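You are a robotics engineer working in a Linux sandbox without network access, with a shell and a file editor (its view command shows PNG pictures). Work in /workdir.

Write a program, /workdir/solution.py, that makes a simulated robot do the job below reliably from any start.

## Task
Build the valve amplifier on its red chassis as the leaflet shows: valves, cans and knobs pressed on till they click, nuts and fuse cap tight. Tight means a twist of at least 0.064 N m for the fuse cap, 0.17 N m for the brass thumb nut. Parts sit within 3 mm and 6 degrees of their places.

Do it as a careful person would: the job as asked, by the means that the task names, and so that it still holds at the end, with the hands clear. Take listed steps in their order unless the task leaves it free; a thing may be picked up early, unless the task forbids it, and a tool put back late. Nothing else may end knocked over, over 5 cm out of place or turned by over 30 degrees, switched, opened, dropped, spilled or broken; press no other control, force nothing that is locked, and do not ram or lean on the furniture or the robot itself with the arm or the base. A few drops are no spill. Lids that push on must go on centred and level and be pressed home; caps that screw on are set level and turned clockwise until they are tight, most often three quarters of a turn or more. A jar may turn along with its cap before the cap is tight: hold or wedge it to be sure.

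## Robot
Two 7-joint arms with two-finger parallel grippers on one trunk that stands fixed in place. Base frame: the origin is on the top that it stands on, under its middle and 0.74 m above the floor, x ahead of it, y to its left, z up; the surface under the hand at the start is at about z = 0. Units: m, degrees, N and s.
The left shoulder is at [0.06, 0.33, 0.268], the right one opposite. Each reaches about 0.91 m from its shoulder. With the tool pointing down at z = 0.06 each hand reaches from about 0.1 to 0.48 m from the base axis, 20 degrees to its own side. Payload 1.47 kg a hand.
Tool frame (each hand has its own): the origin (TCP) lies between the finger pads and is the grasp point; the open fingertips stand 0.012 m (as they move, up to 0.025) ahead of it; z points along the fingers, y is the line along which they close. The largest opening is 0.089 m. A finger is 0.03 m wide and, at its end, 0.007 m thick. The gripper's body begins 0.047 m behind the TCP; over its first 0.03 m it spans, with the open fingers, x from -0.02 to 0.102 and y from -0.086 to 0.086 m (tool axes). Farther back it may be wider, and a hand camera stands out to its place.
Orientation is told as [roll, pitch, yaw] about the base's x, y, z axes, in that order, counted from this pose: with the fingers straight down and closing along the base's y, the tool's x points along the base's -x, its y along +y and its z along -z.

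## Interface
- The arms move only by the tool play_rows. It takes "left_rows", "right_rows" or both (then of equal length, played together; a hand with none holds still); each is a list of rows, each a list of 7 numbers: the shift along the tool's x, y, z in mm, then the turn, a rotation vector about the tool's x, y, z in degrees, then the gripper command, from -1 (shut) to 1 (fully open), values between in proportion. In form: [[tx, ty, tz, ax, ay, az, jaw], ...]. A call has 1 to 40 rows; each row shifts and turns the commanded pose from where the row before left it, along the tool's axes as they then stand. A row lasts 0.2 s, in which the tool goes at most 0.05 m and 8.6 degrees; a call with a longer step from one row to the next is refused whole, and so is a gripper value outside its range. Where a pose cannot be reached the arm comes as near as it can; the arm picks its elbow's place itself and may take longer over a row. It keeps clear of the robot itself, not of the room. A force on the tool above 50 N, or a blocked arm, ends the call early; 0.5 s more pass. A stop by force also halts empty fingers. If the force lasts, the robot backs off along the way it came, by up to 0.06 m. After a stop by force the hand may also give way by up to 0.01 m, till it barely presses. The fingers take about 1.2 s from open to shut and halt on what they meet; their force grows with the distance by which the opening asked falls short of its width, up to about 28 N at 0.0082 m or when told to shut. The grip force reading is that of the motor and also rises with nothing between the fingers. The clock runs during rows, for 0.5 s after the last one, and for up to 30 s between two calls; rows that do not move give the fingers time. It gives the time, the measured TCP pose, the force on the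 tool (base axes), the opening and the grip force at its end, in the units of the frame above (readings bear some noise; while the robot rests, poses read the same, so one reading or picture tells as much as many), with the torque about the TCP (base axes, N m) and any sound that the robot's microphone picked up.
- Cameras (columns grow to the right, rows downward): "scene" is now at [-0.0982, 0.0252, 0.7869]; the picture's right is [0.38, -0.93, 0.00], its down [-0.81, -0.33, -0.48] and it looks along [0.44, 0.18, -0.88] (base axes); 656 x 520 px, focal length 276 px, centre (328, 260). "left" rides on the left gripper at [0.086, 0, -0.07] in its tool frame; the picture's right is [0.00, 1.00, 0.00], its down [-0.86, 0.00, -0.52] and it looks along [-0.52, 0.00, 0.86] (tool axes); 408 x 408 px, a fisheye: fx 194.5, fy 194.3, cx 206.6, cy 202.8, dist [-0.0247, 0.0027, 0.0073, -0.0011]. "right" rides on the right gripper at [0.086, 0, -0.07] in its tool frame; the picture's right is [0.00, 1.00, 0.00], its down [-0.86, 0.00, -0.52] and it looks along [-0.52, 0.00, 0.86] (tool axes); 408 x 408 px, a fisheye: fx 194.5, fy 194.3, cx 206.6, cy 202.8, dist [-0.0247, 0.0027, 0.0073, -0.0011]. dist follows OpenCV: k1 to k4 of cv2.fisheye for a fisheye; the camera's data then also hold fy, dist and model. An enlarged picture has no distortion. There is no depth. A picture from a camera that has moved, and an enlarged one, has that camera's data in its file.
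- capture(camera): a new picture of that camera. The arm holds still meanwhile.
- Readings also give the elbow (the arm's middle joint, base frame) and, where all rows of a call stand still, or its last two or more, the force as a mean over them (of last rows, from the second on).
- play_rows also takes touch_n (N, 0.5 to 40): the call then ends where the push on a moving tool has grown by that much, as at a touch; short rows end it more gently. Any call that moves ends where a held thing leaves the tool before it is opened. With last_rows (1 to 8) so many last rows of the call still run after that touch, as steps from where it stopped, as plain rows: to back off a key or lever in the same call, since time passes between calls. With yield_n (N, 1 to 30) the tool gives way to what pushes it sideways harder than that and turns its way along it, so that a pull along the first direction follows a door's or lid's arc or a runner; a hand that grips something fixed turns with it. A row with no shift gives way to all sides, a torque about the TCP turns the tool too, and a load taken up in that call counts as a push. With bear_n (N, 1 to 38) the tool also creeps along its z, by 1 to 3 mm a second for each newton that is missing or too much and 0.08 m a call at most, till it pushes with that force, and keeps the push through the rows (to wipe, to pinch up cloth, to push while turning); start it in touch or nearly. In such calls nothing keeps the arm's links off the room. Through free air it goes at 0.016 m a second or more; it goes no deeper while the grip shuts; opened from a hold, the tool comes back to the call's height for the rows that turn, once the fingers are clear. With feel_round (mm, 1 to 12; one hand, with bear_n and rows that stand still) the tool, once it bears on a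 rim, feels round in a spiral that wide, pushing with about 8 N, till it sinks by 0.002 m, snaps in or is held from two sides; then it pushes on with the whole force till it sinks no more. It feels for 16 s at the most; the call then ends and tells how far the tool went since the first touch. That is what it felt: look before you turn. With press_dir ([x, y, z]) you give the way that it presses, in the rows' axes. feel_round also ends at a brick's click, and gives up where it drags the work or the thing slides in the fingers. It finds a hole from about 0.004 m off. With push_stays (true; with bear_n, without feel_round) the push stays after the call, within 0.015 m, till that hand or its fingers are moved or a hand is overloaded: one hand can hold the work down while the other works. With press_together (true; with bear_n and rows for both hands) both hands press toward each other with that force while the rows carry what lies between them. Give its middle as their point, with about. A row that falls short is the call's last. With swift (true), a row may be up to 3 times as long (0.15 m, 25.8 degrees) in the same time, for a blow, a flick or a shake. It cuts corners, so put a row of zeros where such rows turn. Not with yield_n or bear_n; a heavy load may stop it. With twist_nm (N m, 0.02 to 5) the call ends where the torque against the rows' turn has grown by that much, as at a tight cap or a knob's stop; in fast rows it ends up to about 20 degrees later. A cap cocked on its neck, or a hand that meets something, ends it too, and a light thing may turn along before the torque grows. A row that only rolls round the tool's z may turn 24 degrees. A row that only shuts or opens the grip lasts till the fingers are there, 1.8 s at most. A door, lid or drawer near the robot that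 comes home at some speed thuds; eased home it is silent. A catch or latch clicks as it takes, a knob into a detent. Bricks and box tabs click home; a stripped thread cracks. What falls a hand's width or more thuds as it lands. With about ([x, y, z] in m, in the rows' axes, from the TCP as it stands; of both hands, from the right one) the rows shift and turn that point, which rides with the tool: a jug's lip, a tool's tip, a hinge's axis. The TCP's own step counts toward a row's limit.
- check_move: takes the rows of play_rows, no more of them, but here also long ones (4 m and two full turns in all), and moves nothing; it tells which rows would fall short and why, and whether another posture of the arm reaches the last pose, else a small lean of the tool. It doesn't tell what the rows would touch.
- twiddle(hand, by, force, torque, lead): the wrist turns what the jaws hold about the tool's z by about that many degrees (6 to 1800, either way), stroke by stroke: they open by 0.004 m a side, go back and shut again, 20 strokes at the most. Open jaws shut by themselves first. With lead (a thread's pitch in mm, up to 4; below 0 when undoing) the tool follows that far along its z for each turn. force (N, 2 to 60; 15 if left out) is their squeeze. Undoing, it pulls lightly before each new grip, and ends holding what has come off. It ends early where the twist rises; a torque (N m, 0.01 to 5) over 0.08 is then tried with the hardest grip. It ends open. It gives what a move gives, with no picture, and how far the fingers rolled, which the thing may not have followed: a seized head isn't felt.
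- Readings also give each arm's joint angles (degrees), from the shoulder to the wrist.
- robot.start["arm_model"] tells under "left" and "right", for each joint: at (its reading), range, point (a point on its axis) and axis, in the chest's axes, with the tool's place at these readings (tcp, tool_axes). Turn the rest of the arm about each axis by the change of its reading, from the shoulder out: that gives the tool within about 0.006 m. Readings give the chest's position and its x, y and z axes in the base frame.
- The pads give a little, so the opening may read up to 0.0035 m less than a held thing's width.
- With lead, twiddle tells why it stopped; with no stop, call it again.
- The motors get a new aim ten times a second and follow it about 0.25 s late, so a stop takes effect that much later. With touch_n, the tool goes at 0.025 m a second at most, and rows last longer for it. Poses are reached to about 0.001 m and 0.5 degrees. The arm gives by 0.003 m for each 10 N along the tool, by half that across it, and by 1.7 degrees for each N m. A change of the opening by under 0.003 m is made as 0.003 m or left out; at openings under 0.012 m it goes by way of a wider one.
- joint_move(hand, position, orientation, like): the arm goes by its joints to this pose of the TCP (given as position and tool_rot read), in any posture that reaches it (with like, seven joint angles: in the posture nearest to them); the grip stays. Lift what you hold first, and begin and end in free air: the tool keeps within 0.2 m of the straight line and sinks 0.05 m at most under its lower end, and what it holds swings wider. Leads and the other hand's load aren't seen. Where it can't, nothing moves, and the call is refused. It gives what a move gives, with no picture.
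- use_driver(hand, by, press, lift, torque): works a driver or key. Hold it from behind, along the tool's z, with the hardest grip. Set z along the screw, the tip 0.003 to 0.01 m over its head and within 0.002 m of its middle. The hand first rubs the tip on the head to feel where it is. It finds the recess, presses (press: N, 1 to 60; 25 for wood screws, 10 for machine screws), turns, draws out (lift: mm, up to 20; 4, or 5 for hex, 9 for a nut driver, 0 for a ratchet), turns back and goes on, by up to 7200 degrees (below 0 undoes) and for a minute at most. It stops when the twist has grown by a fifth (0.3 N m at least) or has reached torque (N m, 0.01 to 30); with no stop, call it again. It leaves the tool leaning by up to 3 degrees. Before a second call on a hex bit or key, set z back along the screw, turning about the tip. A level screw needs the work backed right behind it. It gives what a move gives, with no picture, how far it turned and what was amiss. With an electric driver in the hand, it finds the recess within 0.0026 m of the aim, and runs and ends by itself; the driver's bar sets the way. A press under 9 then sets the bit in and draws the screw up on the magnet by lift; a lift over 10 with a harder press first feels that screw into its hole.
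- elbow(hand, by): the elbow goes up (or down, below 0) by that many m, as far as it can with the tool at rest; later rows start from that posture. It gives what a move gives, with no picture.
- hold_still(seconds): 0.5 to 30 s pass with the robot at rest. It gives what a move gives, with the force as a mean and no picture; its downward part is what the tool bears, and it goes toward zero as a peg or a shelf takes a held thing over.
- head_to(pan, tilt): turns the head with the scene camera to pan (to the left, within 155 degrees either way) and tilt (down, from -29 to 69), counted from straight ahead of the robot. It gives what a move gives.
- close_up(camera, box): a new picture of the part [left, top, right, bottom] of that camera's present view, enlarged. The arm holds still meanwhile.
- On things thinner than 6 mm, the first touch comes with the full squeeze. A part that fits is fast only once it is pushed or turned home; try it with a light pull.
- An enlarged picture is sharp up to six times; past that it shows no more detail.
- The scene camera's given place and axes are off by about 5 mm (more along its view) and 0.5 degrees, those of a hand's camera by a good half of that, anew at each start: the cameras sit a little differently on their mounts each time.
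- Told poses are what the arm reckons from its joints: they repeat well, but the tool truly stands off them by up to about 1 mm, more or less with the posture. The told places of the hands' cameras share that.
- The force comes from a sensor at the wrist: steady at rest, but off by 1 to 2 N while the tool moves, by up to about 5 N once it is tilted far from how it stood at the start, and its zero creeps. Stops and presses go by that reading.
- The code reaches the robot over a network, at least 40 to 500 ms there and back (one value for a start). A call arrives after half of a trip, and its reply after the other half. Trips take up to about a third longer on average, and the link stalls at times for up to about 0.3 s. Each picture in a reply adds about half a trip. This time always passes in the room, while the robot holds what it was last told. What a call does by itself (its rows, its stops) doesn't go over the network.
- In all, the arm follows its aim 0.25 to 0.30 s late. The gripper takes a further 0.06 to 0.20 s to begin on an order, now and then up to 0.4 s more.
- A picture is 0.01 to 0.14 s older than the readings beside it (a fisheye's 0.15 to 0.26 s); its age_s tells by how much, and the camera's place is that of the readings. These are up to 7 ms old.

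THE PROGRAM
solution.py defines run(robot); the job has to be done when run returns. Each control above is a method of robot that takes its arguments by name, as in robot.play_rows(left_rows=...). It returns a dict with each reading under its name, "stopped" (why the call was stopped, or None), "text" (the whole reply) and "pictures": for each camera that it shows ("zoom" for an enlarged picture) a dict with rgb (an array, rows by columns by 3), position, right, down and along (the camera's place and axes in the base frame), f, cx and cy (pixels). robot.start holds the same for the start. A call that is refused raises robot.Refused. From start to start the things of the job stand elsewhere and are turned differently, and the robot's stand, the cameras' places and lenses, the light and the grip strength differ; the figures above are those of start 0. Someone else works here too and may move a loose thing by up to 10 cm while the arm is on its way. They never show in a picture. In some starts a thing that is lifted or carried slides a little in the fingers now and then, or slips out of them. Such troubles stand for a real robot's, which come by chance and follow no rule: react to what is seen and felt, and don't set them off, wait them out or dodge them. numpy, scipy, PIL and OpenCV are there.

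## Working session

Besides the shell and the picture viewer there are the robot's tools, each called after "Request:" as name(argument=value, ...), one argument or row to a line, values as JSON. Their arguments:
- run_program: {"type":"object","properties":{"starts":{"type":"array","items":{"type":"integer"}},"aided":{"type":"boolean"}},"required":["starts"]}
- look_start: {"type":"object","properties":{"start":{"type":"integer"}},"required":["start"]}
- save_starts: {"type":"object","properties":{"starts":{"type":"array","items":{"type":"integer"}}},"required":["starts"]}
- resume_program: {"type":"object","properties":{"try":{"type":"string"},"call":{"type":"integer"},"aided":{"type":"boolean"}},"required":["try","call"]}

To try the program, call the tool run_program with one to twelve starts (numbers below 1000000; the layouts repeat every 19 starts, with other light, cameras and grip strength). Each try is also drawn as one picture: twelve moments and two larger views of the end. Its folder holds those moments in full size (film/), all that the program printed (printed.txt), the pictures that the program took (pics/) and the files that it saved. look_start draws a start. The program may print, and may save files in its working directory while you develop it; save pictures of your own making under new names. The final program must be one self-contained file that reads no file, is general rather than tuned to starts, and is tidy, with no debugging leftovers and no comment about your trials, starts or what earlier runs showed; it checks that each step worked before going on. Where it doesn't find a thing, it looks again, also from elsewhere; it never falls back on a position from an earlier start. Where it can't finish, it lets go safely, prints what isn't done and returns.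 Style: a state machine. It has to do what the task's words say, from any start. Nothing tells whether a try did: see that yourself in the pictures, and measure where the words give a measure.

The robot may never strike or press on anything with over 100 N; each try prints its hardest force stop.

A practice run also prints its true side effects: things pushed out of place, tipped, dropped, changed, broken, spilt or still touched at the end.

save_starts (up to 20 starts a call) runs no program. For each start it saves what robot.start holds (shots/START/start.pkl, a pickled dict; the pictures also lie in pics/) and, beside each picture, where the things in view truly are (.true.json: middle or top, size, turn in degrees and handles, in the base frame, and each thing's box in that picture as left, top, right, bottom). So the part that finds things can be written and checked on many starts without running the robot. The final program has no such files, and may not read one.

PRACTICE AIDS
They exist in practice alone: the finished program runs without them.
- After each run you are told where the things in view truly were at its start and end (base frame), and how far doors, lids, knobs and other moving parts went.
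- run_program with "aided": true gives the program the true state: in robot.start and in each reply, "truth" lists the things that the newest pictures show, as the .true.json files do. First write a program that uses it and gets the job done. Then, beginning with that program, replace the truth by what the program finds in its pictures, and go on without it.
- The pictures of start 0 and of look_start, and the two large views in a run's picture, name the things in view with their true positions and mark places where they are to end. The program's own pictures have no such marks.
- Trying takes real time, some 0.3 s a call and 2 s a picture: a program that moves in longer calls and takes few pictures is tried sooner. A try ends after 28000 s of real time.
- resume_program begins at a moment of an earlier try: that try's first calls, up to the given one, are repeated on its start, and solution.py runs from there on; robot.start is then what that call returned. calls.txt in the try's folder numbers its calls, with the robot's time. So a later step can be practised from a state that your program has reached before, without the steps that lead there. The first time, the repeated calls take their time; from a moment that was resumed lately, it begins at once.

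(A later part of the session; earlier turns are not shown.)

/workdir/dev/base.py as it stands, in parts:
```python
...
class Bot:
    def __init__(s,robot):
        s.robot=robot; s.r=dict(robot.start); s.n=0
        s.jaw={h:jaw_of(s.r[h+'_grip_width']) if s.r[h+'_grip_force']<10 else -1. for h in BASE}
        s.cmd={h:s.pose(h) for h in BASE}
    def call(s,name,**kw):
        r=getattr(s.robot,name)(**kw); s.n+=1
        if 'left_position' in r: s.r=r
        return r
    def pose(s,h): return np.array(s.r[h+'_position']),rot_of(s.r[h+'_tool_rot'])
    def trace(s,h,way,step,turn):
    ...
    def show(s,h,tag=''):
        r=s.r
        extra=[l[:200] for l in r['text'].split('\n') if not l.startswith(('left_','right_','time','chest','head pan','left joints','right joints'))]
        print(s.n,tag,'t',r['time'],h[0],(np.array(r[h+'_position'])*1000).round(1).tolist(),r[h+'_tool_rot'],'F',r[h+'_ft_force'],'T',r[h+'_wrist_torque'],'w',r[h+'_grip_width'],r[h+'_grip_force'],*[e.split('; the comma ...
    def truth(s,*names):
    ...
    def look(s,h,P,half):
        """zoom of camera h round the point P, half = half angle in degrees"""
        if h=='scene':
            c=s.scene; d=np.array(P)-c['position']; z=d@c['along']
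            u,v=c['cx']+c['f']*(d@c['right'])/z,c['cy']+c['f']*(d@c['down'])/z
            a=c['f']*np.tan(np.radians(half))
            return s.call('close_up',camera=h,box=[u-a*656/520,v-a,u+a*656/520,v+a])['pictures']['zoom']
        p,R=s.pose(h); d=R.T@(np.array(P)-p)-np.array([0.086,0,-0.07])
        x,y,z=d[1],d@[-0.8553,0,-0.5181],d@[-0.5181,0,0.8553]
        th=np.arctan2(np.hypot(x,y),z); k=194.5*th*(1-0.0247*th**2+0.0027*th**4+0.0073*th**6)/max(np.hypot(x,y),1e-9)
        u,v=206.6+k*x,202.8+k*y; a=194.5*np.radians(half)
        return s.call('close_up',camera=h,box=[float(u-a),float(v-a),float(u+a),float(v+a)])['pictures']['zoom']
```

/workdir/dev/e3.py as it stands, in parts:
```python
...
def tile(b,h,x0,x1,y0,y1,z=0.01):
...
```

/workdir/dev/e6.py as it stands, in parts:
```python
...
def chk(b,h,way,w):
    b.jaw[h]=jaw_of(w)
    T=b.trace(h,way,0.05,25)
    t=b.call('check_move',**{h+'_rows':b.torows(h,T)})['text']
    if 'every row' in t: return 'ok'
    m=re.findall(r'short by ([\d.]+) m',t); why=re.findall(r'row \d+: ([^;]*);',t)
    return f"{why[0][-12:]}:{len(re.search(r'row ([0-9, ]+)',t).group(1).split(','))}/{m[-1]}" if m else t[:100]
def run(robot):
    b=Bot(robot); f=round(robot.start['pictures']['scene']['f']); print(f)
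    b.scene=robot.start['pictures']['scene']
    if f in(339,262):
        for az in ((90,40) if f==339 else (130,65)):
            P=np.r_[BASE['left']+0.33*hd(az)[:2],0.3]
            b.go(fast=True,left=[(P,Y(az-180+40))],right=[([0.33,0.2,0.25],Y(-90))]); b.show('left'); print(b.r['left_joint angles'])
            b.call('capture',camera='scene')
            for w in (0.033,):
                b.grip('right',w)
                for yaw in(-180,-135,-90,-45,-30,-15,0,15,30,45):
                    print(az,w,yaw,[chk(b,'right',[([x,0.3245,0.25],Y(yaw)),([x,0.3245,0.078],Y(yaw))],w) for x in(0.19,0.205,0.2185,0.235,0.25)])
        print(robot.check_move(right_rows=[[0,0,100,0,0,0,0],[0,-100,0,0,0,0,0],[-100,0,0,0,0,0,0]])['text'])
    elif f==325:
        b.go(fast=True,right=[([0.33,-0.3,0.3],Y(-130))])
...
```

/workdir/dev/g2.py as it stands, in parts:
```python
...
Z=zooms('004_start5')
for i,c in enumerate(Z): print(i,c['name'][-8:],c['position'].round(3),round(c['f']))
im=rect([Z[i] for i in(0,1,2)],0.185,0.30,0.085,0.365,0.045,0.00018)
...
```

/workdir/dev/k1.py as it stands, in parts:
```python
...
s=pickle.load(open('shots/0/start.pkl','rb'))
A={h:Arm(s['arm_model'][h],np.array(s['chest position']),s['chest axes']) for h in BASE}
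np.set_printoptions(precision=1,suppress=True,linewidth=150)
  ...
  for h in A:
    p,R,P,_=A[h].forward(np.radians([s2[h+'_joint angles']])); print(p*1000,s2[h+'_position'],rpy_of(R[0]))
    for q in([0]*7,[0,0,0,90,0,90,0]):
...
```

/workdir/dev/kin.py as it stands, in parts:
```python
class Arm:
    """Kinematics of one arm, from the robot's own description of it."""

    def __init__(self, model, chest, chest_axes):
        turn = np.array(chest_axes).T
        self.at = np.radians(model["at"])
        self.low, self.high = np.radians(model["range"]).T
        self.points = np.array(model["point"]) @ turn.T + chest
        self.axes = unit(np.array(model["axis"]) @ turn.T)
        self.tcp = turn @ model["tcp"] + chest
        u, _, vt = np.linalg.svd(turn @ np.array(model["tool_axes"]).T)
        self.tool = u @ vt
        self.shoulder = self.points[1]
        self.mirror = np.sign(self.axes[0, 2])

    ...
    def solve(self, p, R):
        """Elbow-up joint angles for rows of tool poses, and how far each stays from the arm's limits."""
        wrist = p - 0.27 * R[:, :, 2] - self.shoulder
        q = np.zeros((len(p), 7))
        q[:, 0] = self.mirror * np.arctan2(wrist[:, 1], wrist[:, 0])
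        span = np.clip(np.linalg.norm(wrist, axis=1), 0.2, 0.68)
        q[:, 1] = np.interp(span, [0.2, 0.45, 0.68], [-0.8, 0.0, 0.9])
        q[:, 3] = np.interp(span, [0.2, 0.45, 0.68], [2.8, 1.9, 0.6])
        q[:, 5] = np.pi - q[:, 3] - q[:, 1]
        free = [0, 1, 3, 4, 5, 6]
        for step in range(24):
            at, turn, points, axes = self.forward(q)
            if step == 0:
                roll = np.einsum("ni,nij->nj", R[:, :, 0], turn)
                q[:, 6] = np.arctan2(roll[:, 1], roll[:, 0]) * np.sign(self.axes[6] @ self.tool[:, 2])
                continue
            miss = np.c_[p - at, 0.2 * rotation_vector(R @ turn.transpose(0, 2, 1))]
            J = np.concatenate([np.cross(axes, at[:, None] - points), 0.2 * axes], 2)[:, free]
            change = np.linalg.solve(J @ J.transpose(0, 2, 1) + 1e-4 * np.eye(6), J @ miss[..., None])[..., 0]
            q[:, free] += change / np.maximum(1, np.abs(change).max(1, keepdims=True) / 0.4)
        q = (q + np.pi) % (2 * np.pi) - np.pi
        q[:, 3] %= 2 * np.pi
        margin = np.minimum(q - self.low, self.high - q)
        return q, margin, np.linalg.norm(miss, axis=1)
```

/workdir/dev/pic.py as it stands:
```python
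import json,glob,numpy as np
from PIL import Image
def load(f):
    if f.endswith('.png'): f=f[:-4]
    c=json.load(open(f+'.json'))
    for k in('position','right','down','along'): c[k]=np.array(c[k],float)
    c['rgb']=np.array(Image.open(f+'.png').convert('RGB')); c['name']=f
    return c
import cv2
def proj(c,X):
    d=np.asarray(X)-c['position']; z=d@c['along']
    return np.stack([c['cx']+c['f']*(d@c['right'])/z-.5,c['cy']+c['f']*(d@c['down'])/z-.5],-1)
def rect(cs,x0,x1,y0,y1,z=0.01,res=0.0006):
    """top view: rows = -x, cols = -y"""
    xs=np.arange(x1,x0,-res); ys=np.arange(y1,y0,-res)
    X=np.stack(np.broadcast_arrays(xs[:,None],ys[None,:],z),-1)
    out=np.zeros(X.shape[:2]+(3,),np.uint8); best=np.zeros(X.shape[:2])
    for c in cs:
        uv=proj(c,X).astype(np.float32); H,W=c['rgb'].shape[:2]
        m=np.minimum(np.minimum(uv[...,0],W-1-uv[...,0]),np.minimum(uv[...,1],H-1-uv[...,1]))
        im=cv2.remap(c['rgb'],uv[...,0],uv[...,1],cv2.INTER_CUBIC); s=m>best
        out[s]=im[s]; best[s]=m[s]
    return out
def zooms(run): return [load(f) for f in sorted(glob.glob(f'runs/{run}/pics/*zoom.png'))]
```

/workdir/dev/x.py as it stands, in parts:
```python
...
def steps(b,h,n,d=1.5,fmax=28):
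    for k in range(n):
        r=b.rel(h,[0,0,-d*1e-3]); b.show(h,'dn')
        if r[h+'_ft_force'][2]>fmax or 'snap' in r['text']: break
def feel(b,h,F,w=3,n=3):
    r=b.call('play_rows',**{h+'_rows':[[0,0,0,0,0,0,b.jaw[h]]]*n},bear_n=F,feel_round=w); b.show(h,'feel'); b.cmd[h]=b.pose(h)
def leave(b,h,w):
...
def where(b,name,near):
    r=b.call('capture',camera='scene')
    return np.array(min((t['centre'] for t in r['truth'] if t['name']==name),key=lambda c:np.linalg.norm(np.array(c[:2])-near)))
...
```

View /workdir/pics/m.png

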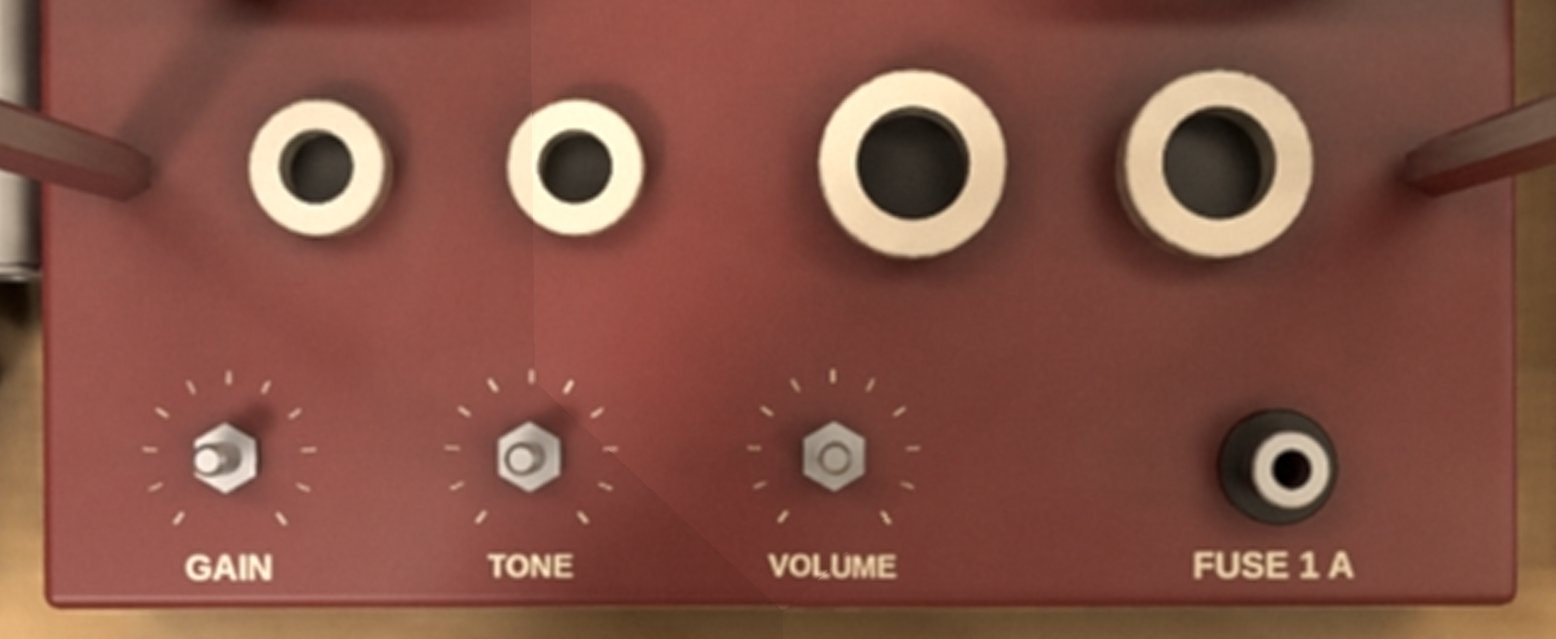

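View /workdir/pics/m1.png

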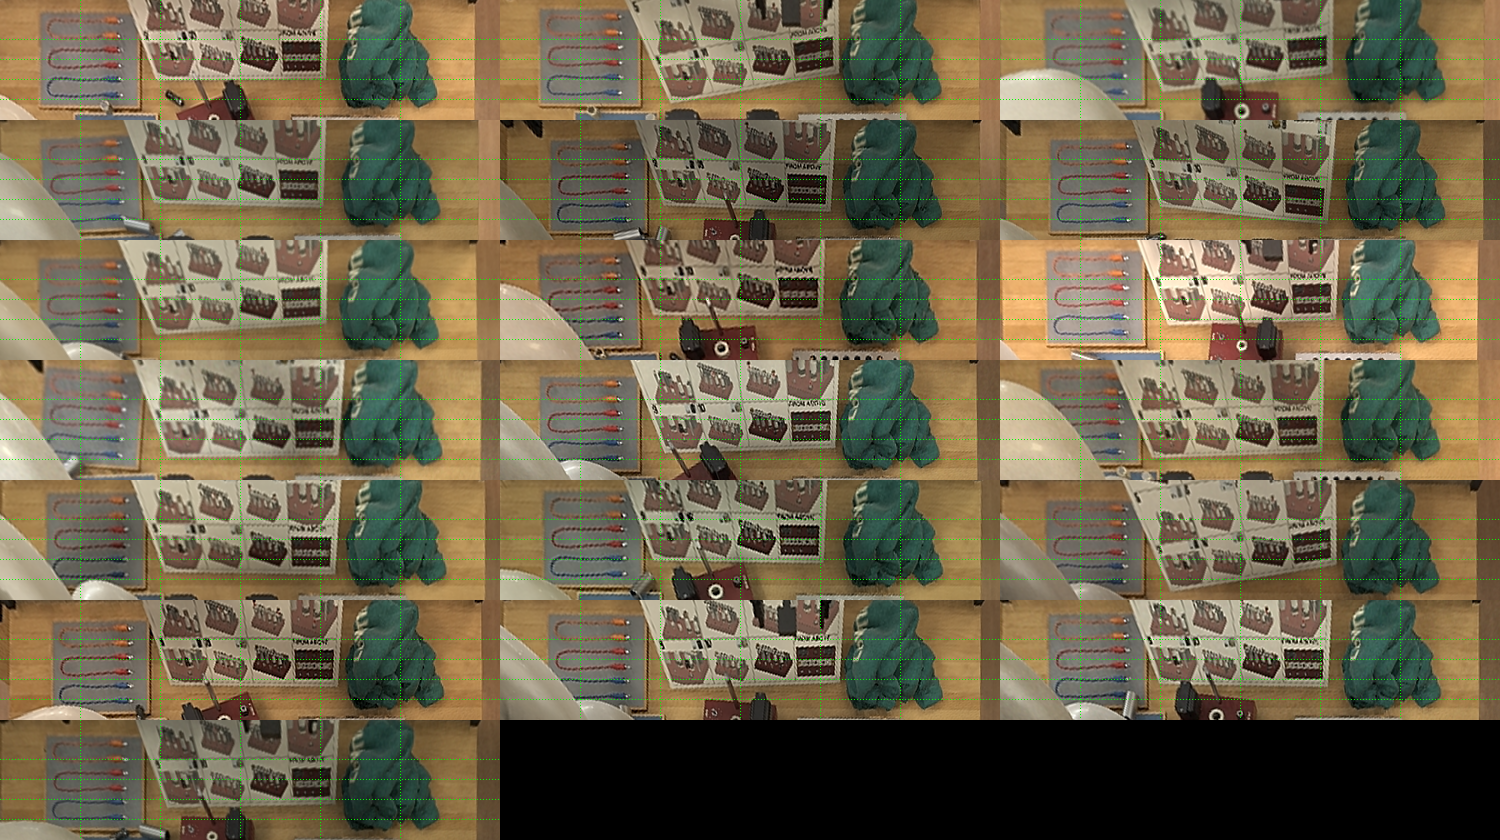

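```bash
cd /workdir; mkdir -p dev/src; cat > dev/src/00_head.py <<'EOF'
"""Builds the valve amplifier in the order of its leaflet.

The hand cameras find the chassis and the loose parts. Each part is picked up, passed to the other
hand if it does not stand upright, felt into its place and pressed or screwed home.
Lengths are in metres, except in the tables marked mm; angles are in degrees.
"""
import itertools
from dataclasses import dataclass, field, replace

import cv2
import numpy as np
from scipy.ndimage import map_coordinates
from scipy.optimize import least_squares
from scipy.spatial.transform import Rotation

MM = 1e-3
UP = np.array([0.0, 0.0, 1.0])
OTHER = {"left": "right", "right": "left"}


class Setback(Exception):
    """A step did not work out, and the state machine has to recover."""


# ---------------------------------------------------------------------------------------------- geometry

def unit(v):
    v = np.asarray(v, float)
    return v / np.maximum(np.linalg.norm(v, axis=-1, keepdims=True), 1e-12)


def rotation(vector):
    return Rotation.from_rotvec(vector, degrees=True).as_matrix()


def rotation_vector(R):
    return Rotation.from_matrix(R).as_rotvec(degrees=True)


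def heading(angle):
    angle = np.radians(angle)
    return np.stack([np.cos(angle), np.sin(angle), np.zeros_like(angle)], -1)


def bearing(v):
    return np.degrees(np.arctan2(v[..., 1], v[..., 0]))


def wrap(angle):
    return (angle + 180) % 360 - 180


def angle_between(a, b):
    return np.degrees(np.arccos(np.clip(np.sum(a * b, -1), -1, 1)))


def frame(z, x=None):
    """Axes with the given z, and with x as near as can be to the given one (by default a level one)."""
    z = unit(z)
    x = np.cross(UP, z) + [1e-6, 0, 0] if x is None else np.asarray(x, float)
    x = unit(x - np.sum(x * z, -1, keepdims=True) * z)
    return np.stack(np.broadcast_arrays(x, np.cross(z, x), z), -1)


def grid(*axes):
    """All combinations of the given values, one column for each."""
    return [a.ravel() for a in np.meshgrid(*axes, indexing="ij")]


@dataclass
class Solid:
    """A box, or a cylinder along its own z."""
    centre: np.ndarray
    axes: np.ndarray
    half: np.ndarray
    round: bool = False

    def distance(self, points):
        over = np.abs((points - self.centre) @ self.axes)
        if self.round:
            over = np.stack([np.hypot(over[..., 0], over[..., 1]), over[..., 2]], -1) - self.half[1:]
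        else:
            over = over - self.half
        return np.linalg.norm(np.maximum(over, 0), axis=-1) + np.minimum(over.max(-1), 0)

    def surface(self, step):
        """Points on its skin, about a step apart."""
        x, y, z = (np.linspace(-h, h, int(2 * h / step) + 2) for h in self.half)
        if self.round:
            angle, z = grid(np.linspace(0, 360, max(8, int(6.3 * self.half[0] / step)), endpoint=False), z)
            local = self.half[0] * heading(angle) + z[:, None] * UP
        else:
            local = np.stack(grid(x, y, z), 1)
            local = local[np.isclose(np.abs(local), self.half).any(1)]
        return local @ self.axes.T + self.centre


def box(centre, size, yaw=0.0):
    return Solid(np.array(centre, float), rotation(yaw * UP), np.array(size) / 2)


def rod(start, end, radius):
    start, end = np.array(start, float), np.array(end, float)
    half = np.array([radius, radius, np.linalg.norm(end - start) / 2])
    return Solid((start + end) / 2, frame(end - start), half, True)


def gaps(points, solids, limit):
    """For each row of points its least distance from the solids, up to the limit."""
    least = np.full(len(points), limit)
    low, high = points.min(1), points.max(1)
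    for solid in solids:
        reach = np.abs(solid.axes) @ solid.half + limit
        rows = np.flatnonzero(((low < solid.centre + reach) & (high > solid.centre - reach)).all(1))
        if len(rows):
            some = points[rows]
            row, column = np.nonzero(some[..., 2] < solid.centre[2] + reach[2])
            some = some[row, column]
            near = (np.abs(some - solid.centre) < reach).all(1)
            np.minimum.at(least, rows[row[near]], solid.distance(some[near]))
    return least


EOF
cat > dev/src/10_robot.py <<'EOF'
# ---------------------------------------------------------------------------------------------- the robot

FULL_OPENING = 0.0887
PAD_WIDTH, PAD_LENGTH = 0.030, 0.037
PARK = {"left": (52, 0.33, 0.28), "right": (-25, 0.33, 0.28)}   # bearing and distance from the shoulder, height


def tip_depth(opening):
    """How far the fingertips stand ahead of the TCP; the fingers swing on 55 mm links."""
    return np.sqrt(0.055 ** 2 - (opening / 2 - 0.009) ** 2) - 0.0299


def pointing_down(camera_bearing):
    return frame(-UP, heading(camera_bearing))


def finger_points(opening):
    """The skin of both fingers and their links, in tool axes."""
    inner, tip = opening / 2 / MM, tip_depth(opening) / MM
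    pieces = [box([0, inner + 3.5, tip - 18.5], [30, 7, 37]).surface(5),
              box([0, inner + 10, tip - 25], [15, 6, 32]).surface(7),
              box([0, inner + 11, tip - 52], [30, 14, 30]).surface(10)]
    elbow = min(inner + 52, 86)
    for a, b in (((inner + 15, tip - 40), (elbow, tip - 66)), ((elbow, tip - 68), (50, tip - 92))):
        pieces += [np.linspace([x, *a], [x, *b], 10) for x in (-8, 0, 8)]
    finger = np.vstack(pieces) * MM
    return np.vstack([finger, finger * [1, -1, 1]])


def body_points():
    """The skin of the gripper's body, its camera and the wrist, in tool axes."""
    pieces = []
    for z in np.arange(-46, -151, -8):
        share = (-46 - z) / 104
        ring = heading(np.arange(0, 360, 10.0))
        ring = np.sign(ring) * np.abs(ring) ** (0.6 + 0.3 * share)
        pieces.append(ring * [26 + 11 * share, 51 - 7 * share ** 3, 0] + z * UP)
    pieces += [pieces[0] * [scale, scale, 1] for scale in (0.35, 0.7)]
    pieces += [rod([0, 0, -160], [0, 0, -285], 40).surface(16),
               box([-45, 0, -101], [26, 36, 38]).surface(9),
               Solid(np.array([89.0, 0, -82]), rotation([0, -31, 0]), np.array([14.0, 14, 12])).surface(8),
               rod([33, 0, -120], [80, 0, -90], 6).surface(9)]
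    return np.vstack(pieces) * MM


BODY_POINTS = body_points()


def hand_points(opening):
    return np.vstack([finger_points(opening), BODY_POINTS])


def placed(points, p, R):
    """Points given in tool axes, as they stand at each of the poses."""
    return (points @ np.swapaxes(R, -1, -2) + p[..., None, :]).astype(np.float32)


class Arm:
    """Kinematics of one arm, from the robot's own description of it."""

    def __init__(self, model, chest, chest_axes):
        chest_axes = np.array(chest_axes)
        self.at = np.array(model["at"])
        self.low, self.high = np.array(model["range"]).T
        self.points = np.array(model["point"]) @ chest_axes + chest
        self.axes = unit(np.array(model["axis"]) @ chest_axes)
        self.tcp = np.array(model["tcp"]) @ chest_axes + chest
        tool = np.array(model["tool_axes"]) @ chest_axes
        self.tool = frame(tool[2], tool[0])
        self.shoulder = self.points[1]
        self.foot = self.shoulder * [1, 1, 0]

    def forward(self, q):
        """For rows of joint angles: the tool's position and axes, and each joint's point and axis."""
        turn, shift = np.tile(np.eye(3), (len(q), 1, 1)), np.zeros((len(q), 3))
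        points, axes = [], []
        for j in range(7):
            points.append(turn @ self.points[j] + shift)
            axes.append(turn @ self.axes[j])
            turn = turn @ rotation(self.axes[j] * (q[:, j, None] - self.at[j]))
            shift = points[-1] - turn @ self.points[j]
        return turn @ self.tcp + shift, turn @ self.tool, np.stack(points, 1), np.stack(axes, 1)

    def solve(self, p, R):
        """For rows of poses: the elbow-up joint angles, and their ease (degrees left to the nearest limit)."""
        wrist = p - 0.27 * R[:, :, 2] - self.shoulder
        span = np.linalg.norm(wrist, axis=1)
        q = np.zeros((len(p), 7))
        q[:, 0] = np.sign(self.axes[0, 2]) * bearing(wrist)
        q[:, 1] = np.interp(span, [0.2, 0.45, 0.68], [-45, 0, 50])
        q[:, 3] = np.interp(span, [0.2, 0.45, 0.68], [160, 110, 35])
        q[:, 5] = 180 - q[:, 3] - q[:, 1]
        roll = np.einsum("ni,nij->nj", R[:, :, 0], self.forward(q)[1])
        q[:, 6] = bearing(roll) * np.sign(self.axes[6] @ self.tool[:, 2])
        free = [0, 1, 3, 4, 5, 6]
        for _ in range(16):
            at, turn, points, axes = self.forward(q)
            miss = np.c_[p - at, 0.2 * np.radians(rotation_vector(R @ np.swapaxes(turn, 1, 2)))]
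            J = np.concatenate([np.cross(axes, at[:, None] - points), 0.2 * axes], 2)[:, free]
            step = np.degrees(np.linalg.solve(J @ np.swapaxes(J, 1, 2) + 1e-4 * np.eye(6), J @ miss[..., None]))
            q[:, free] += step[..., 0] / np.maximum(1, np.abs(step).max(1) / 25)
        q[:, 6] = wrap(q[:, 6])
        low = np.maximum(self.low, [-110, -100, -90, 25, -140, 5, -160])
        high = np.minimum(self.high, [110, 100, 90, 180, 140, 170, 160])
        ease = np.minimum(q - low, high - q).min(1)
        return q, np.where(np.linalg.norm(miss, axis=1) < 0.0005, ease, -180)

    def column(self):
        """The fixed lower part of the arm, with the berth that the controller gives it."""
        return [rod(self.foot, self.foot + 0.2 * UP, 0.072), rod(self.foot + 0.2 * UP, self.foot + 0.36 * UP, 0.086)]

    def links(self, q):
        tcp, _, points, _ = (a[0] for a in self.forward(np.array([q])))
        return [rod(a, b, 0.065) for a, b in itertools.pairwise([*points[[1, 3, 4, 6]], tcp])]


class Rig:
    """The robot's controls, told in poses of the base frame. All moves start from the measured pose."""

    def __init__(self, robot):
        self.robot = robot
        self.reading = start = robot.start
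        self.arms = {hand: Arm(start["arm_model"][hand], start["chest position"], start["chest axes"])
                     for hand in OTHER}
        self.jaws = {hand: self.opening(hand) for hand in OTHER}
        self.cameras = {hand: Camera(start["pictures"][hand], *self.pose(hand)) for hand in OTHER}

    def pose(self, hand):
        turn = Rotation.from_euler("xyz", self.reading[hand + "_tool_rot"], degrees=True).as_matrix()
        return np.array(self.reading[hand + "_position"]), turn * [-1, 1, -1]

    def opening(self, hand):
        return self.reading[hand + "_grip_width"]

    def force(self, hand):
        return np.array(self.reading[hand + "_ft_force"])

    def torque(self, hand):
        return np.array(self.reading[hand + "_wrist_torque"])

    def joints(self, hand):
        return np.array(self.reading[hand + "_joint angles"])

    def told(self, words):
        return words in self.reading["text"]

    def call(self, name, **arguments):
        try:
            reply = getattr(self.robot, name)(**arguments)
        except self.robot.Refused as refusal:
            raise Setback(f"{name} was refused: {refusal}") from refusal
        if "left_position" in reply:
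            self.reading = reply
        return reply

    def row(self, hand, shift=(0, 0, 0), turn=(0, 0, 0)):
        jaw = np.clip(2 * self.jaws[hand] / FULL_OPENING - 1, -1, 1)
        return [float(v) for v in (*np.divide(shift, MM), *turn, jaw)]

    def rows(self, hand, poses):
        return [self.row(hand, (p1 - p0) @ R0, rotation_vector(R0.T @ R1))
                for (p0, R0), (p1, R1) in itertools.pairwise([self.pose(hand), *poses])]

    def play(self, rows, **options):
        """Plays each hand's rows together; tells why they were stopped, if they were."""
        count = max(map(len, rows.values()))
        rows = {hand: some + [self.row(hand)] * (count - len(some)) for hand, some in rows.items()}
        for first in range(0, count, 40):
            self.call("play_rows", **{hand + "_rows": some[first:first + 40] for hand, some in rows.items()}, **options)
            if self.reading["stopped"]:
                break
        return self.reading["stopped"]

    def follow(self, paths, **options):
        return self.play({hand: self.rows(hand, poses) for hand, poses in paths.items()}, **options)

    def reaches(self, paths):
        """Asks the controller whether the hands can go through these poses without meeting the robot."""
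        count = max(map(len, paths.values()))
        keep = np.unique(np.linspace(count - 1, 0, min(count, 40)).round().astype(int))
        rows = {hand + "_rows": self.rows(hand, [poses[min(i, len(poses) - 1)] for i in keep])
                for hand, poses in paths.items()}
        return "fall short" not in self.call("check_move", **rows)["text"]

    def move(self, hand, p, R=None, step=0.03, **options):
        """Goes in a straight line; tells why it was stopped, if it was."""
        start = self.pose(hand)
        return self.follow({hand: line(start, (p, start[1] if R is None else R), step, 8)}, **options)

    def shift(self, hand, by, **options):
        return self.move(hand, self.pose(hand)[0] + by, **options)

    def grip(self, hand, opening):
        self.jaws[hand] = opening
        self.play({hand: [self.row(hand)]})
        return self.opening(hand)

    def photograph(self, hand, points):
        """An enlarged picture that takes in the points."""
        camera = self.cameras[hand]
        return self.call("close_up", camera=hand, box=camera.box_round(points, *self.pose(hand)))["pictures"]["zoom"]


def line(start, end, step, turn):
    """Poses from one to another in steps of at most the given length and angle."""
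    (p0, R0), (p1, R1) = start, end
    vector = rotation_vector(R1 @ R0.T)
    count = int(max(np.linalg.norm(p1 - p0) / step, np.linalg.norm(vector) / turn)) + 1
    return [(p0 + (p1 - p0) * k / count, rotation(vector * k / count) @ R0) for k in range(1, count + 1)]


class Camera:
    """A hand camera: its fisheye lens, its told place on the tool, and the error found in that place."""

    def __init__(self, picture, p, R):
        self.lens = np.array([[picture["f"], 0, picture["cx"]], [0, picture["fy"], picture["cy"]], [0, 0, 1]])
        self.distortion = np.array(picture["dist"], float)
        self.size = picture["rgb"].shape[0]
        self.place = (picture["position"] - p) @ R
        self.axes = R.T @ picture_axes(picture)
        self.error = np.zeros(6)

    def box_round(self, points, p, R):
        rays = ((points - p) @ R - self.place) @ self.axes
        rays[:, 2] = np.maximum(rays[:, 2], 0.01)
        pixels = cv2.fisheye.projectPoints(rays[None], np.zeros(3), np.zeros(3), self.lens, self.distortion)[0][0]
        pixels = np.clip(pixels, 0, self.size)
        half = max(np.ptp(pixels, axis=0).max(), self.size / 6) / 2
        middle = np.clip((pixels.min(0) + pixels.max(0)) / 2, half, self.size - half)
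        return [float(v) for v in np.clip([*(middle - half), *(middle + half)], 0, self.size)]


def picture_axes(picture):
    return frame(picture["along"], picture["right"])


def true_place(picture, error):
    axes = picture_axes(picture)
    return picture["position"] + axes @ error[:3], axes @ rotation(error[3:])


def project(picture, error, points):
    eye, axes = true_place(picture, error)
    rays = (points - eye) @ axes
    return picture["f"] * rays[..., :2] / np.maximum(rays[..., 2:], 1e-3) + [picture["cx"] - 0.5, picture["cy"] - 0.5]


EOF
python3 --version; python3 -c "
import pickle
s=pickle.load(open('shots/0/start.pkl','rb'))
print({k:(v if k!='rgb' else v.shape) for k,v in s['pictures']['left'].items()})"; cat runs/013_start5/pics/*5_zoom.json | head -c 700; grep -h "commanded" -r runs/*/calls.txt runs/*/printed.txt | head -3 | cut -c1-600; head -c 900 runs/010_start5/calls.txt
```

```text
Python 3.13.15
{'position': array([0.2924, 0.4919, 0.4189]), 'right': array([-0.e+00,  1.e+00,  2.e-04]), 'down': array([ 8.551e-01, -1.000e-04,  5.184e-01]), 'along': array([ 5.184e-01,  2.000e-04, -8.551e-01]), 'f': 194.5, 'cx': 206.6, 'cy': 202.8, 'fy': 194.3, 'dist': array([-0.0247,  0.0027,  0.0073, -0.0011]), 'model': 'fisheye', 'age_s': 0.237, 'rgb': (408, 408, 3)}
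{"position": [0.4458, -0.1199, 0.3001], "right": [0.0008, -0.0001, -1.0], "down": [-0.8561, -0.517, -0.0007], "along": [-0.517, 0.8561, -0.0005], "f": 686.4, "cx": 94.6, "cy": 345.3, "age_s": 0.183}4 table t 10.3 [0.1296, -0.06, 0.0249] [0.1, 0.1, -90.0] F [0.0, 0.3, 0.2] T [-0.05, 0.0, 0.0] w 0.03 0.0 stopped in row 17 (right hand): the force on the tool changed by as much as was asked; the commanded pose now lies on the row's line, as far along as the tool got ["stopped in row 17 (right hand): the force on the tool changed by as much as was asked; the commanded pose now lies on the row's line, as far along as the tool got"]
7 mat t 15.3 [0.1901, -0.0202, 0.034] [0.0, -0.2, -89.8] F [0.2, 0.4, 0.7] T [-0.1, 0.04, 0.0] w 0.03 0.0 stopped in row 13 (right hand): the force on the tool changed by as much as was asked; the commanded pose now lies on the row's line, as far along as the tool got ["stopped in row 13 (right hand): the force on the tool changed by as much as was asked; the commanded pose now lies on the row's line, as far along as the tool got"]
1 2.4 s play_rows
2 4.2 s play_rows
3 5.4 s play_rows
4 6.8 s play_rows
5 7.9 s play_rows
6 8.9 s play_rows
7 10.9 s play_rows
8 11.9 s play_rows
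9 13.3 s play_rows
10 14.9 s play_rows
11 15.8 s play_rows
```

```bash
cd /workdir; cat > dev/src/20_chassis.py <<'EOF'
# ---------------------------------------------------------------------------------------------- the chassis

# mm, in the chassis's own axes: x along the row of sockets, y toward the transformers, z up from the bench
DECK = 45
DIALS = [(-100, -57), (-45, -57), (10, -57)]
POSTS = [(-118, -5), (118, -5)]
CHASSIS_SOLIDS = [("box", 0, 0, 0, DECK, 270, 170), ("box", -87, 55, DECK, 99, 72, 46), ("box", 87, 55, DECK, 99, 72, 46),
                  *[("rod", x, y, DECK, 135, 6) for x, y in POSTS], *[("rod", x, y, 135, 153, 3) for x, y in POSTS],
                  *[("rod", x, y, DECK, 60, 3) for x, y in DIALS], ("rod", 90, -58, DECK, 58, 7),
                  ("rod", 0, 55, DECK, 56, 16), ("rod", 25, -5, DECK, 56, 17), ("rod", 78, -5, DECK, 56, 17),
                  ("rod", -80, -5, DECK, 56, 12), ("rod", -35, -5, DECK, 56, 12)]


@dataclass
class Chassis:
    x: float
    y: float
    yaw: float

    def at(self, local):
        """Base-frame places of points given in the chassis's mm."""
        return np.asarray(local, float) * MM @ rotation(self.yaw * UP).T + [self.x, self.y, 0]

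    def solids(self):
        return [box(self.at([x, y, (low + high) / 2]), np.array([*size, high - low]) * MM, self.yaw) if shape == "box"
                else rod(self.at([x, y, low]), self.at([x, y, high]), size[0] * MM)
                for shape, x, y, low, high, *size in CHASSIS_SOLIDS]

    def dial_strip(self):
        return self.at([[x, y, DECK] for x in (-135, 45) for y in (-92, -22)])


def lattice(xs, ys, z):
    return np.stack(np.broadcast_arrays(xs[:, None], ys[None, :], z), -1).astype(float)


def resample(picture, error, points):
    """The picture's colours at a lattice of points, and how many pixels inside its frame each of them lies."""
    pixels = project(picture, error, points).astype(np.float32)
    inside = np.minimum(pixels, picture["rgb"].shape[0] - 1 - pixels).min(-1)
    colours = cv2.remap(picture["rgb"].astype(np.float32), pixels, None, cv2.INTER_CUBIC, borderMode=cv2.BORDER_REPLICATE)
    return np.maximum(colours, 0), inside


def blurred(image, sigma):
    return cv2.GaussianBlur(image.astype(np.float32), (0, 0), sigma)


def disc(radius):
    return cv2.getStructuringElement(cv2.MORPH_ELLIPSE, (2 * radius + 1, 2 * radius + 1))


def blobs(mask, closing, opening):
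    """The connected patches of a mask as arrays of (row, column), largest first."""
    mask = cv2.morphologyEx(mask.astype(np.uint8), cv2.MORPH_OPEN, disc(opening))
    count, labels = cv2.connectedComponents(cv2.morphologyEx(mask, cv2.MORPH_CLOSE, disc(closing)))
    return sorted((np.argwhere(labels == k) for k in range(1, count)), key=len, reverse=True)


def rough_chassis(picture, error):
    """The two ways in which the chassis could stand to fill the big red patch in a wide picture."""
    points = lattice(np.arange(0.0, 0.6, 0.002), np.arange(-0.2, 0.65, 0.002), (DECK - 5) * MM)
    colours, inside = resample(picture, error, points)
    red, green, blue = np.log(blurred(colours, 1) + 4).transpose(2, 0, 1)
    for patch in blobs((inside > 0) & (red - green > 0.33) & (red - 2 * green + blue > 0.22), 4, 2):
        (x, y), (length, width), yaw = cv2.minAreaRect(points[tuple(patch.T)][:, :2].astype(np.float32))
        if length < width:
            length, width, yaw = width, length, yaw + 90
        if 0.24 < length < 0.32 and 0.13 < width < 0.22:
            return [Chassis(x, y, yaw), Chassis(x, y, yaw + 180)]
    return []


def dial_pattern(step):
    """A filter for the eleven ticks that are printed round each knob's shaft."""
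    span = np.arange(-72, 73) * step
    points = lattice(span, span, 0)[..., None, :]
    along, across = heading(90 + 28.0 * np.arange(-5, 6)), heading(28.0 * np.arange(-5, 6))
    ticks = np.exp(-((np.sum(points * along, -1) - 14.4) / 1.4) ** 4 - (np.sum(points * across, -1) / 0.5) ** 2).sum(-1)
    band = np.abs(np.linalg.norm(points[..., 0, :], axis=-1) - 14.4) < 2.6
    return ((ticks / ticks.sum() - band / band.sum())).astype(np.float32)


DIAL_STEP = 0.25
DIAL_PATTERN = dial_pattern(DIAL_STEP)


def find_dials(picture, error, chassis, turns=(0,)):
    """The dials that show within 2 cm of where they are expected: {number: pixel}."""
    xs, ys = np.arange(-140, 50, DIAL_STEP), np.arange(-97, -17, DIAL_STEP)
    rows = [round((x - xs[0]) / DIAL_STEP) for x, _ in DIALS]
    best, found = 0, {}
    for turn in turns:
        points = replace(chassis, yaw=chassis.yaw + turn).at(lattice(xs, ys, DECK))
        colours, inside = resample(picture, error, points)
        light = np.log(blurred(colours[..., 1], 0.8) + 8)
        lines = np.tanh(cv2.morphologyEx(light, cv2.MORPH_TOPHAT, disc(4)) / 0.3) * (inside > 0)
        match = cv2.filter2D(lines.astype(np.float32), -1, DIAL_PATTERN, borderType=cv2.BORDER_CONSTANT)
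        windows = [match[row - 90:row + 91] for row in rows]
        joint = sum(cv2.dilate(window, disc(4)) for window in windows)
        if joint.max() <= best:
            continue
        best, found = joint.max(), {}
        i, j = np.clip(np.unravel_index(joint.argmax(), joint.shape), 12, np.array(joint.shape) - 13)
        for number, window in enumerate(windows):
            near = window[i - 10:i + 11, j - 10:j + 11]
            if near.max() > 0.15:
                weight = np.maximum(near - 0.7 * near.max(), 0)[..., None]
                row = rows[number] - 90 + i
                centre = (points[row - 10:row + 11, j - 10:j + 11] * weight).sum((0, 1)) / weight.sum()
                found[number] = project(picture, error, centre)
    return found


def fit_chassis(chassis, sightings, cameras, calibrate):
    """The chassis pose that explains the sightings (hand, picture, dials), and the worst miss in metres.
    With calibrate, the errors in the hand cameras' places are solved for along with it."""
    hands = sorted({hand for hand, _, _ in sightings}) if calibrate else []
    spread = np.array([0.003] * 3 + [0.3] * 3)

    def errors_of(values):
        return {hand: camera.error for hand, camera in cameras.items()} | dict(zip(hands, values[3:].reshape(-1, 6) * spread))

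    def misses(values):
        errors, guess = errors_of(values), Chassis(*values[:3])
        return np.concatenate([(project(picture, errors[hand], guess.at([*DIALS[number], DECK])) - pixel)
                               * picture["position"][2] / picture["f"]
                               for hand, picture, dials in sightings for number, pixel in dials.items()])

    start = np.r_[chassis.x, chassis.y, chassis.yaw, np.zeros(6 * len(hands))]
    values = least_squares(lambda v: np.r_[misses(v) / 0.0002, v[3:], (v[2] - chassis.yaw) / 5], start, x_scale="jac").x
    for hand, error in errors_of(values).items():
        cameras[hand].error = error
    return Chassis(*values[:3]), np.abs(misses(values)).max()


EOF
cat > dev/src/50_motion.py <<'EOF'
# ---------------------------------------------------------------------------------------------- getting about

NO_POINTS = np.zeros((0, 3))


def stacked(poses):
    return np.array([p for p, _ in poses]), np.array([R for _, R in poses])


class Mover:
    """Takes the hands from place to place, clear of everything that is known to stand on the bench."""

    def __init__(self, rig, bench):
        self.rig, self.bench = rig, bench
        self.load = {hand: NO_POINTS for hand in OTHER}   # the skin of what each hand holds, in tool axes

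    def fixed_solids(self):
        head_column = rod([0, 0, 0], [-0.03, 0, 0.7], 0.055)
        return [head_column, *(solid for arm in self.rig.arms.values() for solid in arm.column())]

    def room(self, points, p, R, solids=None, limit=0.015):
        """For each pose, how much room is left round the points (tool axes)."""
        points = placed(points, p, R)
        solids = self.bench.solids() if solids is None else solids
        return np.minimum(gaps(points, solids + self.fixed_solids(), limit), points[..., 2].min(1))

    def park_pose(self, hand):
        direction, distance, height = PARK[hand]
        return self.rig.arms[hand].foot + distance * heading(direction) + height * UP, pointing_down(direction)

    def sweep(self, hand, start, end):
        """Poses from one to another by way of evenly turning joints, which keeps within the joints' limits."""
        arm = self.rig.arms[hand]
        q, ease = arm.solve(*stacked([start, end]))
        if ease.min() < -20:
            return None
        for count in range(1, 80):
            share = np.linspace(0, 1, count + 1)
            p, R = arm.forward(q[0] + share[:, None] * (q[1] - q[0]))[:2]
            p[:, 2] = np.maximum(p[:, 2], np.interp(share, [0, 1], p[[0, -1], 2]))
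            turns = np.linalg.norm(rotation_vector(R[1:] @ np.swapaxes(R[:-1], 1, 2)), axis=1)
            if np.linalg.norm(np.diff(p, axis=0), axis=1).max() < 0.075 and turns.max() < 20:
                return [*zip(p[1:-1], R[1:-1]), end]
        return None

    def raised(self, hand, pose, points, height):
        """The pose lifted until all the points are above the height, and drawn in as far as reach demands."""
        p, R = pose
        arm = self.rig.arms[hand]
        lift = max(0.0, height - placed(points, p, R)[:, 2].min())
        options = p + lift * UP + np.linspace(0, lift, 8)[:, None] * unit((arm.foot - p) * [1, 1, 0])
        ease = arm.solve(options, np.tile(R, (8, 1, 1)))[1]
        return options[np.argmax(ease > 0)], R

    def route(self, hand, goal, start=None):
        """A clear way to the goal: up, across and down, as low as the things on the bench allow."""
        start = start or self.rig.pose(hand)
        points = np.vstack([hand_points(self.rig.jaws[hand]), self.load[hand]])
        at_ends = self.room(points, *stacked([start, goal])).min()
        for height in (0.07, 0.12, 0.175, 0.22, 0.29):
            first, last = self.raised(hand, start, points, height), self.raised(hand, goal, points, height)
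            across = self.sweep(hand, first, last)
            if across is None:
                continue
            up = line(start, first, 0.05, 8) + [first] if first[0][2] > start[0][2] else []
            down = [last] + line(last, goal, 0.05, 8) if last[0][2] > goal[0][2] else []
            fine = [pose for a, b in itertools.pairwise([first, *across]) for pose in line(a, b, 0.02, 7)]
            upright = line(start, first, 0.015, 8) + line(last, goal, 0.015, 8)
            if (self.room(points, *stacked(fine)).min() >= (0.012 if height < 0.175 else min(0.012, at_ends - 0.002))
                    and self.room(points, *stacked(upright)).min() >= min(0.003, at_ends - 0.002)):
                return up + across + down
        return None

    def travel(self, goals, first=None, then=None):
        """Takes each hand to its goal; first and then give straight legs to go before and after that."""
        paths = {}
        for hand, goal in goals.items():
            before = legs(self.rig.pose(hand), (first or {}).get(hand, []))
            way = self.route(hand, goal, before[-1] if before else None)
            if way is None:
                raise Setback(f"no clear way for the {hand} hand")
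            paths[hand] = before + way + [goal] + legs(goal, (then or {}).get(hand, []))
        together = len(paths) == 1 or self.rig.reaches(paths)
        for some in [paths] if together else [{hand: path} for hand, path in paths.items()]:
            stopped = self.rig.follow(some, swift=True)
            for hand, path in some.items():
                p, R = self.rig.pose(hand)
                if stopped or np.linalg.norm(p - path[-1][0]) > 0.008 or np.abs(R - path[-1][1]).max() > 0.06:
                    raise Setback(f"the {hand} hand did not get there ({stopped})")

    def go(self, hand, goal, first=(), then=()):
        """Takes one hand to its goal, with the other one out of its way."""
        other, goals = OTHER[hand], {}
        if np.linalg.norm(self.rig.pose(other)[0] - self.park_pose(other)[0]) > 0.02:
            goals[other] = self.park_pose(other)
        self.travel(goals | {hand: goal}, {hand: first}, {hand: then})

    def vantage(self, hand, target, direction, offset, height):
        """A pose, pointing down, that puts the camera at about the offset (tool x, y) from the target."""
        arm, camera = self.rig.arms[hand], self.rig.cameras[hand]
        turn, dx, dy = grid(np.arange(-180, 180, 20.0), *[np.arange(-0.12, 0.121, 0.04)] * 2)
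        R = pointing_down(direction + turn)
        away = np.c_[offset[0] + dx, offset[1] + dy, np.full(len(dx), target[2] - height)]
        p = target + np.einsum("nij,nj->ni", R, away - camera.place)
        off_axis = angle_between(unit(-away), camera.axes[:, 2])
        cost = np.abs(turn) / 60 + np.hypot(dx, dy) / 0.04 + shortfall(arm.solve(p, R)[1])
        points = np.vstack([hand_points(self.rig.jaws[hand]), self.load[hand]])
        for i in np.argsort(np.where((off_axis < 45) & (away[:, 0] < 0.75 * height), cost, np.inf))[:200]:
            if cost[i] < np.inf and self.room(points, p[[i]], R[[i]], limit=0.03)[0] > 0.02:
                return p[i], R[i]
        raise Setback("found nowhere to look from")


def legs(start, poses):
    """Straight, unhurried legs through the poses, with a halt at the end of each."""
    return [pose for a, b in itertools.pairwise([start, *poses]) for pose in line(a, b, 0.03, 8) + [b]]


def shortfall(ease):
    """The cost of working near the limits of the joints."""
    return np.where(ease < 1, np.inf, np.maximum(0, 1 - ease / 12) ** 2)


EOF
cat > dev/t_survey.py <<'EOF'
import pickle
class Bench:
    chassis=None
    def solids(s):
        return [box([0.60,0.19,0.135],[0.28,0.46,0.27]),box([0.75,0,0.5],[0.3,3,1])]+(s.chassis.solids() if s.chassis else [box([.28,.22,.08],[.3,.3,.16])])
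REG={'right':(0.04,0.46,-0.34,0.10),'left':(0.08,0.50,0.28,0.72)}
def run(robot):
    if not hasattr(robot,'Refused'): print('no Refused')
    rig=Rig(robot); bench=Bench(); mv=Mover(rig,bench); log=[]
    def shot(tag,h,pts):
        pic=rig.photograph(h,np.array(pts,float)); log.append((tag,h,pic,rig.pose(h),rig.joints(h))); return pic
    def say(tag,h): print(tag,rig.reading['time'],rig.joints(h).round().tolist())
    mid=np.array([0.28,0.22,0])
    mv.go('right',mv.vantage('right',mid,20,(0.13,0),0.46)); say('wide','right')
    pic=shot('wide','right',[mid+[x,y,0.04] for x in(-.19,.24) for y in(-.22,.22)])
    gs=rough_chassis(pic,np.zeros(6)); print(gs)
    found=[]
    for g in gs:
        pic=shot('dial0','right',g.dial_strip()); d=find_dials(pic,np.zeros(6),g,np.arange(-6,7,2)); print(len(d))
        if len(d)==3: bench.chassis,e=fit_chassis(g,[('right',pic,d)],rig.cameras,False); found.append(('right',pic,d)); break
    print(bench.chassis)
    if bench.chassis is None:
        pickle.dump(log,open('log.pkl','wb')); return
    for h in('right','left'):
        D=bench.chassis.at([-45,-57,DECK]); nat=bearing(D-rig.arms[h].foot)
        for turn,off,ht in((-100,(0.02,0),0.29),(0,(0.10,0),0.36),(100,(0.02,0),0.29)):
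            mv.go(h,mv.vantage(h,D,nat+turn,off,ht)); say('cal',h)
            pic=shot('dial',h,bench.chassis.dial_strip()); d=find_dials(pic,np.zeros(6),bench.chassis); found.append((h,pic,d))
            shot('rings',h,bench.chassis.at([[x,y,56] for x in(-100,110) for y in(-70,75)]))
        x0,x1,y0,y1=REG[h]; C=np.array([(x0+x1)/2,(y0+y1)/2,0])
        for k,dirn in enumerate((0,180)):
            mv.go(h,mv.vantage(h,C,dirn,(0.11,0),0.42)); say('sur',h)
            for xs in((x0,C[0]+.01),(C[0]-.01,x1)):
                for ys in((y0,C[1]+.01),(C[1]-.01,y1)): shot(f'sur{k}',h,[[x,y,0] for x in xs for y in ys])
    c,e=fit_chassis(bench.chassis,found,rig.cameras,True)
    print([len(f[2]) for f in found],c,e,[np.r_[k.error[:3]*1000,k.error[3:]].round(2) for k in rig.cameras.values()])
    pickle.dump(log,open('log.pkl','wb'))
EOF
cat > dev/t1.py <<'EOF'
import sys,time; sys.path.insert(0,'dev')
import pic as P
for f in('00_head','10_robot','20_chassis','50_motion'): exec(open(f'dev/src/{f}.py').read())
class C: error=np.zeros(6)
for S in(0,2,3,5,8,10):
    Z=P.zooms(f'006_start{S}'); tr=[t for t in P.json.load(open(f'shots/{S}/pics/000_scene.true.json'))['things'] if 'chassis' in t['name']][0]
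    ch=Chassis(tr['centre'][0]+.008,tr['centre'][1]-.01,tr['yaw']+3); found=[]
    for z in Z[17:20]:
        t=time.time(); d=find_dials(z,np.zeros(6),ch,np.arange(-6,7,2)); found.append(('right',z,d)); print(S,list(d),len(find_dials(z,np.zeros(6),replace(ch,yaw=ch.yaw+180),np.arange(-6,7,2))),round(time.time()-t,2),rough_chassis(z,np.zeros(6))[:1])
    cams={'right':C()}; print(tr['centre'],tr['yaw'],fit_chassis(ch,found,cams,True),cams['right'].error.round(4))
EOF
python3 dev/t1.py
```

```text
0 [0, 1, 2] 0 0.47 [Chassis(x=0.29215067625045776, y=0.2079314887523651, yaw=20.5560302734375)]
0 [0, 1, 2] 0 0.44 [Chassis(x=0.2913972735404968, y=0.20627397298812866, yaw=20.556041717529297)]
0 [0, 1, 2] 0 0.43 [Chassis(x=0.2905401587486267, y=0.20701459050178528, yaw=19.983108520507812)]
[0.291, 0.206, 0.077] -159.0 (Chassis(x=np.float64(0.2914829263848417), y=np.float64(0.20685981653985158), yaw=np.float64(-158.66442016652238)), np.float64(0.0002832662648577215)) [ 0.      0.0028 -0.0023  0.4735  0.3394 -0.9644]
2 [0, 1, 2] 0 0.44 []
2 [0, 1, 2] 0 0.46 [Chassis(x=0.29375046491622925, y=0.19601038098335266, yaw=177.6140594482422)]
2 [0, 1, 2] 0 0.47 [Chassis(x=0.28540071845054626, y=0.19701996445655823, yaw=178.0908432006836)]
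[0.297, 0.196, 0.077] -3.0 (Chassis(x=np.float64(0.2968452898349895), y=np.float64(0.1952517673101194), yaw=np.float64(-2.5000916536914763)), np.float64(0.00012144937515734828)) [ 0.0018  0.0003  0.0043  0.1064 -0.0524  0.1424]
3 [0, 1, 2] 0 0.46 [Chassis(x=0.27300000190734863, y=0.2239999771118164, yaw=90.0)]
3 [0, 1, 2] 0 0.47 [Chassis(x=0.2770000100135803, y=0.2160000056028366, yaw=90.0)]
3 [0, 1, 2] 0 0.46 [Chassis(x=0.27799999713897705, y=0.22300000488758087, yaw=90.0)]
[0.275, 0.225, 0.077] -90.0 (Chassis(x=np.float64(0.27642664663487004), y=np.float64(0.22320745530287583), yaw=np.float64(-90.10444937471901)), np.float64(0.00011957035894887248)) [-0.0009  0.0002  0.0027 -0.1979  0.0268  0.1271]
5 [0, 1, 2] 0 0.49 [Chassis(x=0.2749999761581421, y=0.22599996626377106, yaw=90.0)]
5 [0, 1, 2] 0 0.45 [Chassis(x=0.2750000059604645, y=0.2160000056028366, yaw=90.0)]
5 [0, 1, 2] 0 0.44 [Chassis(x=0.2709999680519104, y=0.22099995613098145, yaw=90.0)]
[0.275, 0.225, 0.077] -90.0 (Chassis(x=np.float64(0.2734675521005038), y=np.float64(0.22499777546757752), yaw=np.float64(-90.66449857677435)), np.float64(0.00033780447458370337)) [-1.600e-03  5.000e-04 -2.400e-03  3.614e-01 -2.161e-01  8.284e-01]
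8 [1, 2] 0 0.45 []
8 [0, 1, 2] 0 0.44 [Chassis(x=0.3081977963447571, y=0.18592840433120728, yaw=174.14397430419922)]
8 [0, 1, 2] 0 0.44 []
[0.311, 0.188, 0.077] 174.0 (Chassis(x=np.float64(0.3108242740952443), y=np.float64(0.18777341152767027), yaw=np.float64(173.86158524268066)), np.float64(0.0002622133737158367)) [ 0.0017 -0.0003  0.0002  0.1336  0.1549 -0.0225]
10 [0, 1, 2] 0 0.45 [Chassis(x=0.28913238644599915, y=0.22957003116607666, yaw=34.2156982421875)]
10 [0, 1, 2] 0 0.44 [Chassis(x=0.28700000047683716, y=0.2319999784231186, yaw=33.69007873535156)]
10 [0, 1, 2] 0 0.45 [Chassis(x=0.2899472117424011, y=0.23187139630317688, yaw=33.996456146240234)]
[0.29, 0.231, 0.077] -147.0 (Chassis(x=np.float64(0.2888058962771717), y=np.float64(0.23056704138934522), yaw=np.float64(-146.6512121325481)), np.float64(9.242484044649665e-05)) [ 0.002   0.0017 -0.0026 -0.1769 -0.2599  0.4303]
```

```bash
cd /workdir; cat dev/src/{00_head,10_robot,20_chassis,50_motion}.py dev/t_survey.py > solution.py; python3 -c "import solution"
```

```text
(no output)
```

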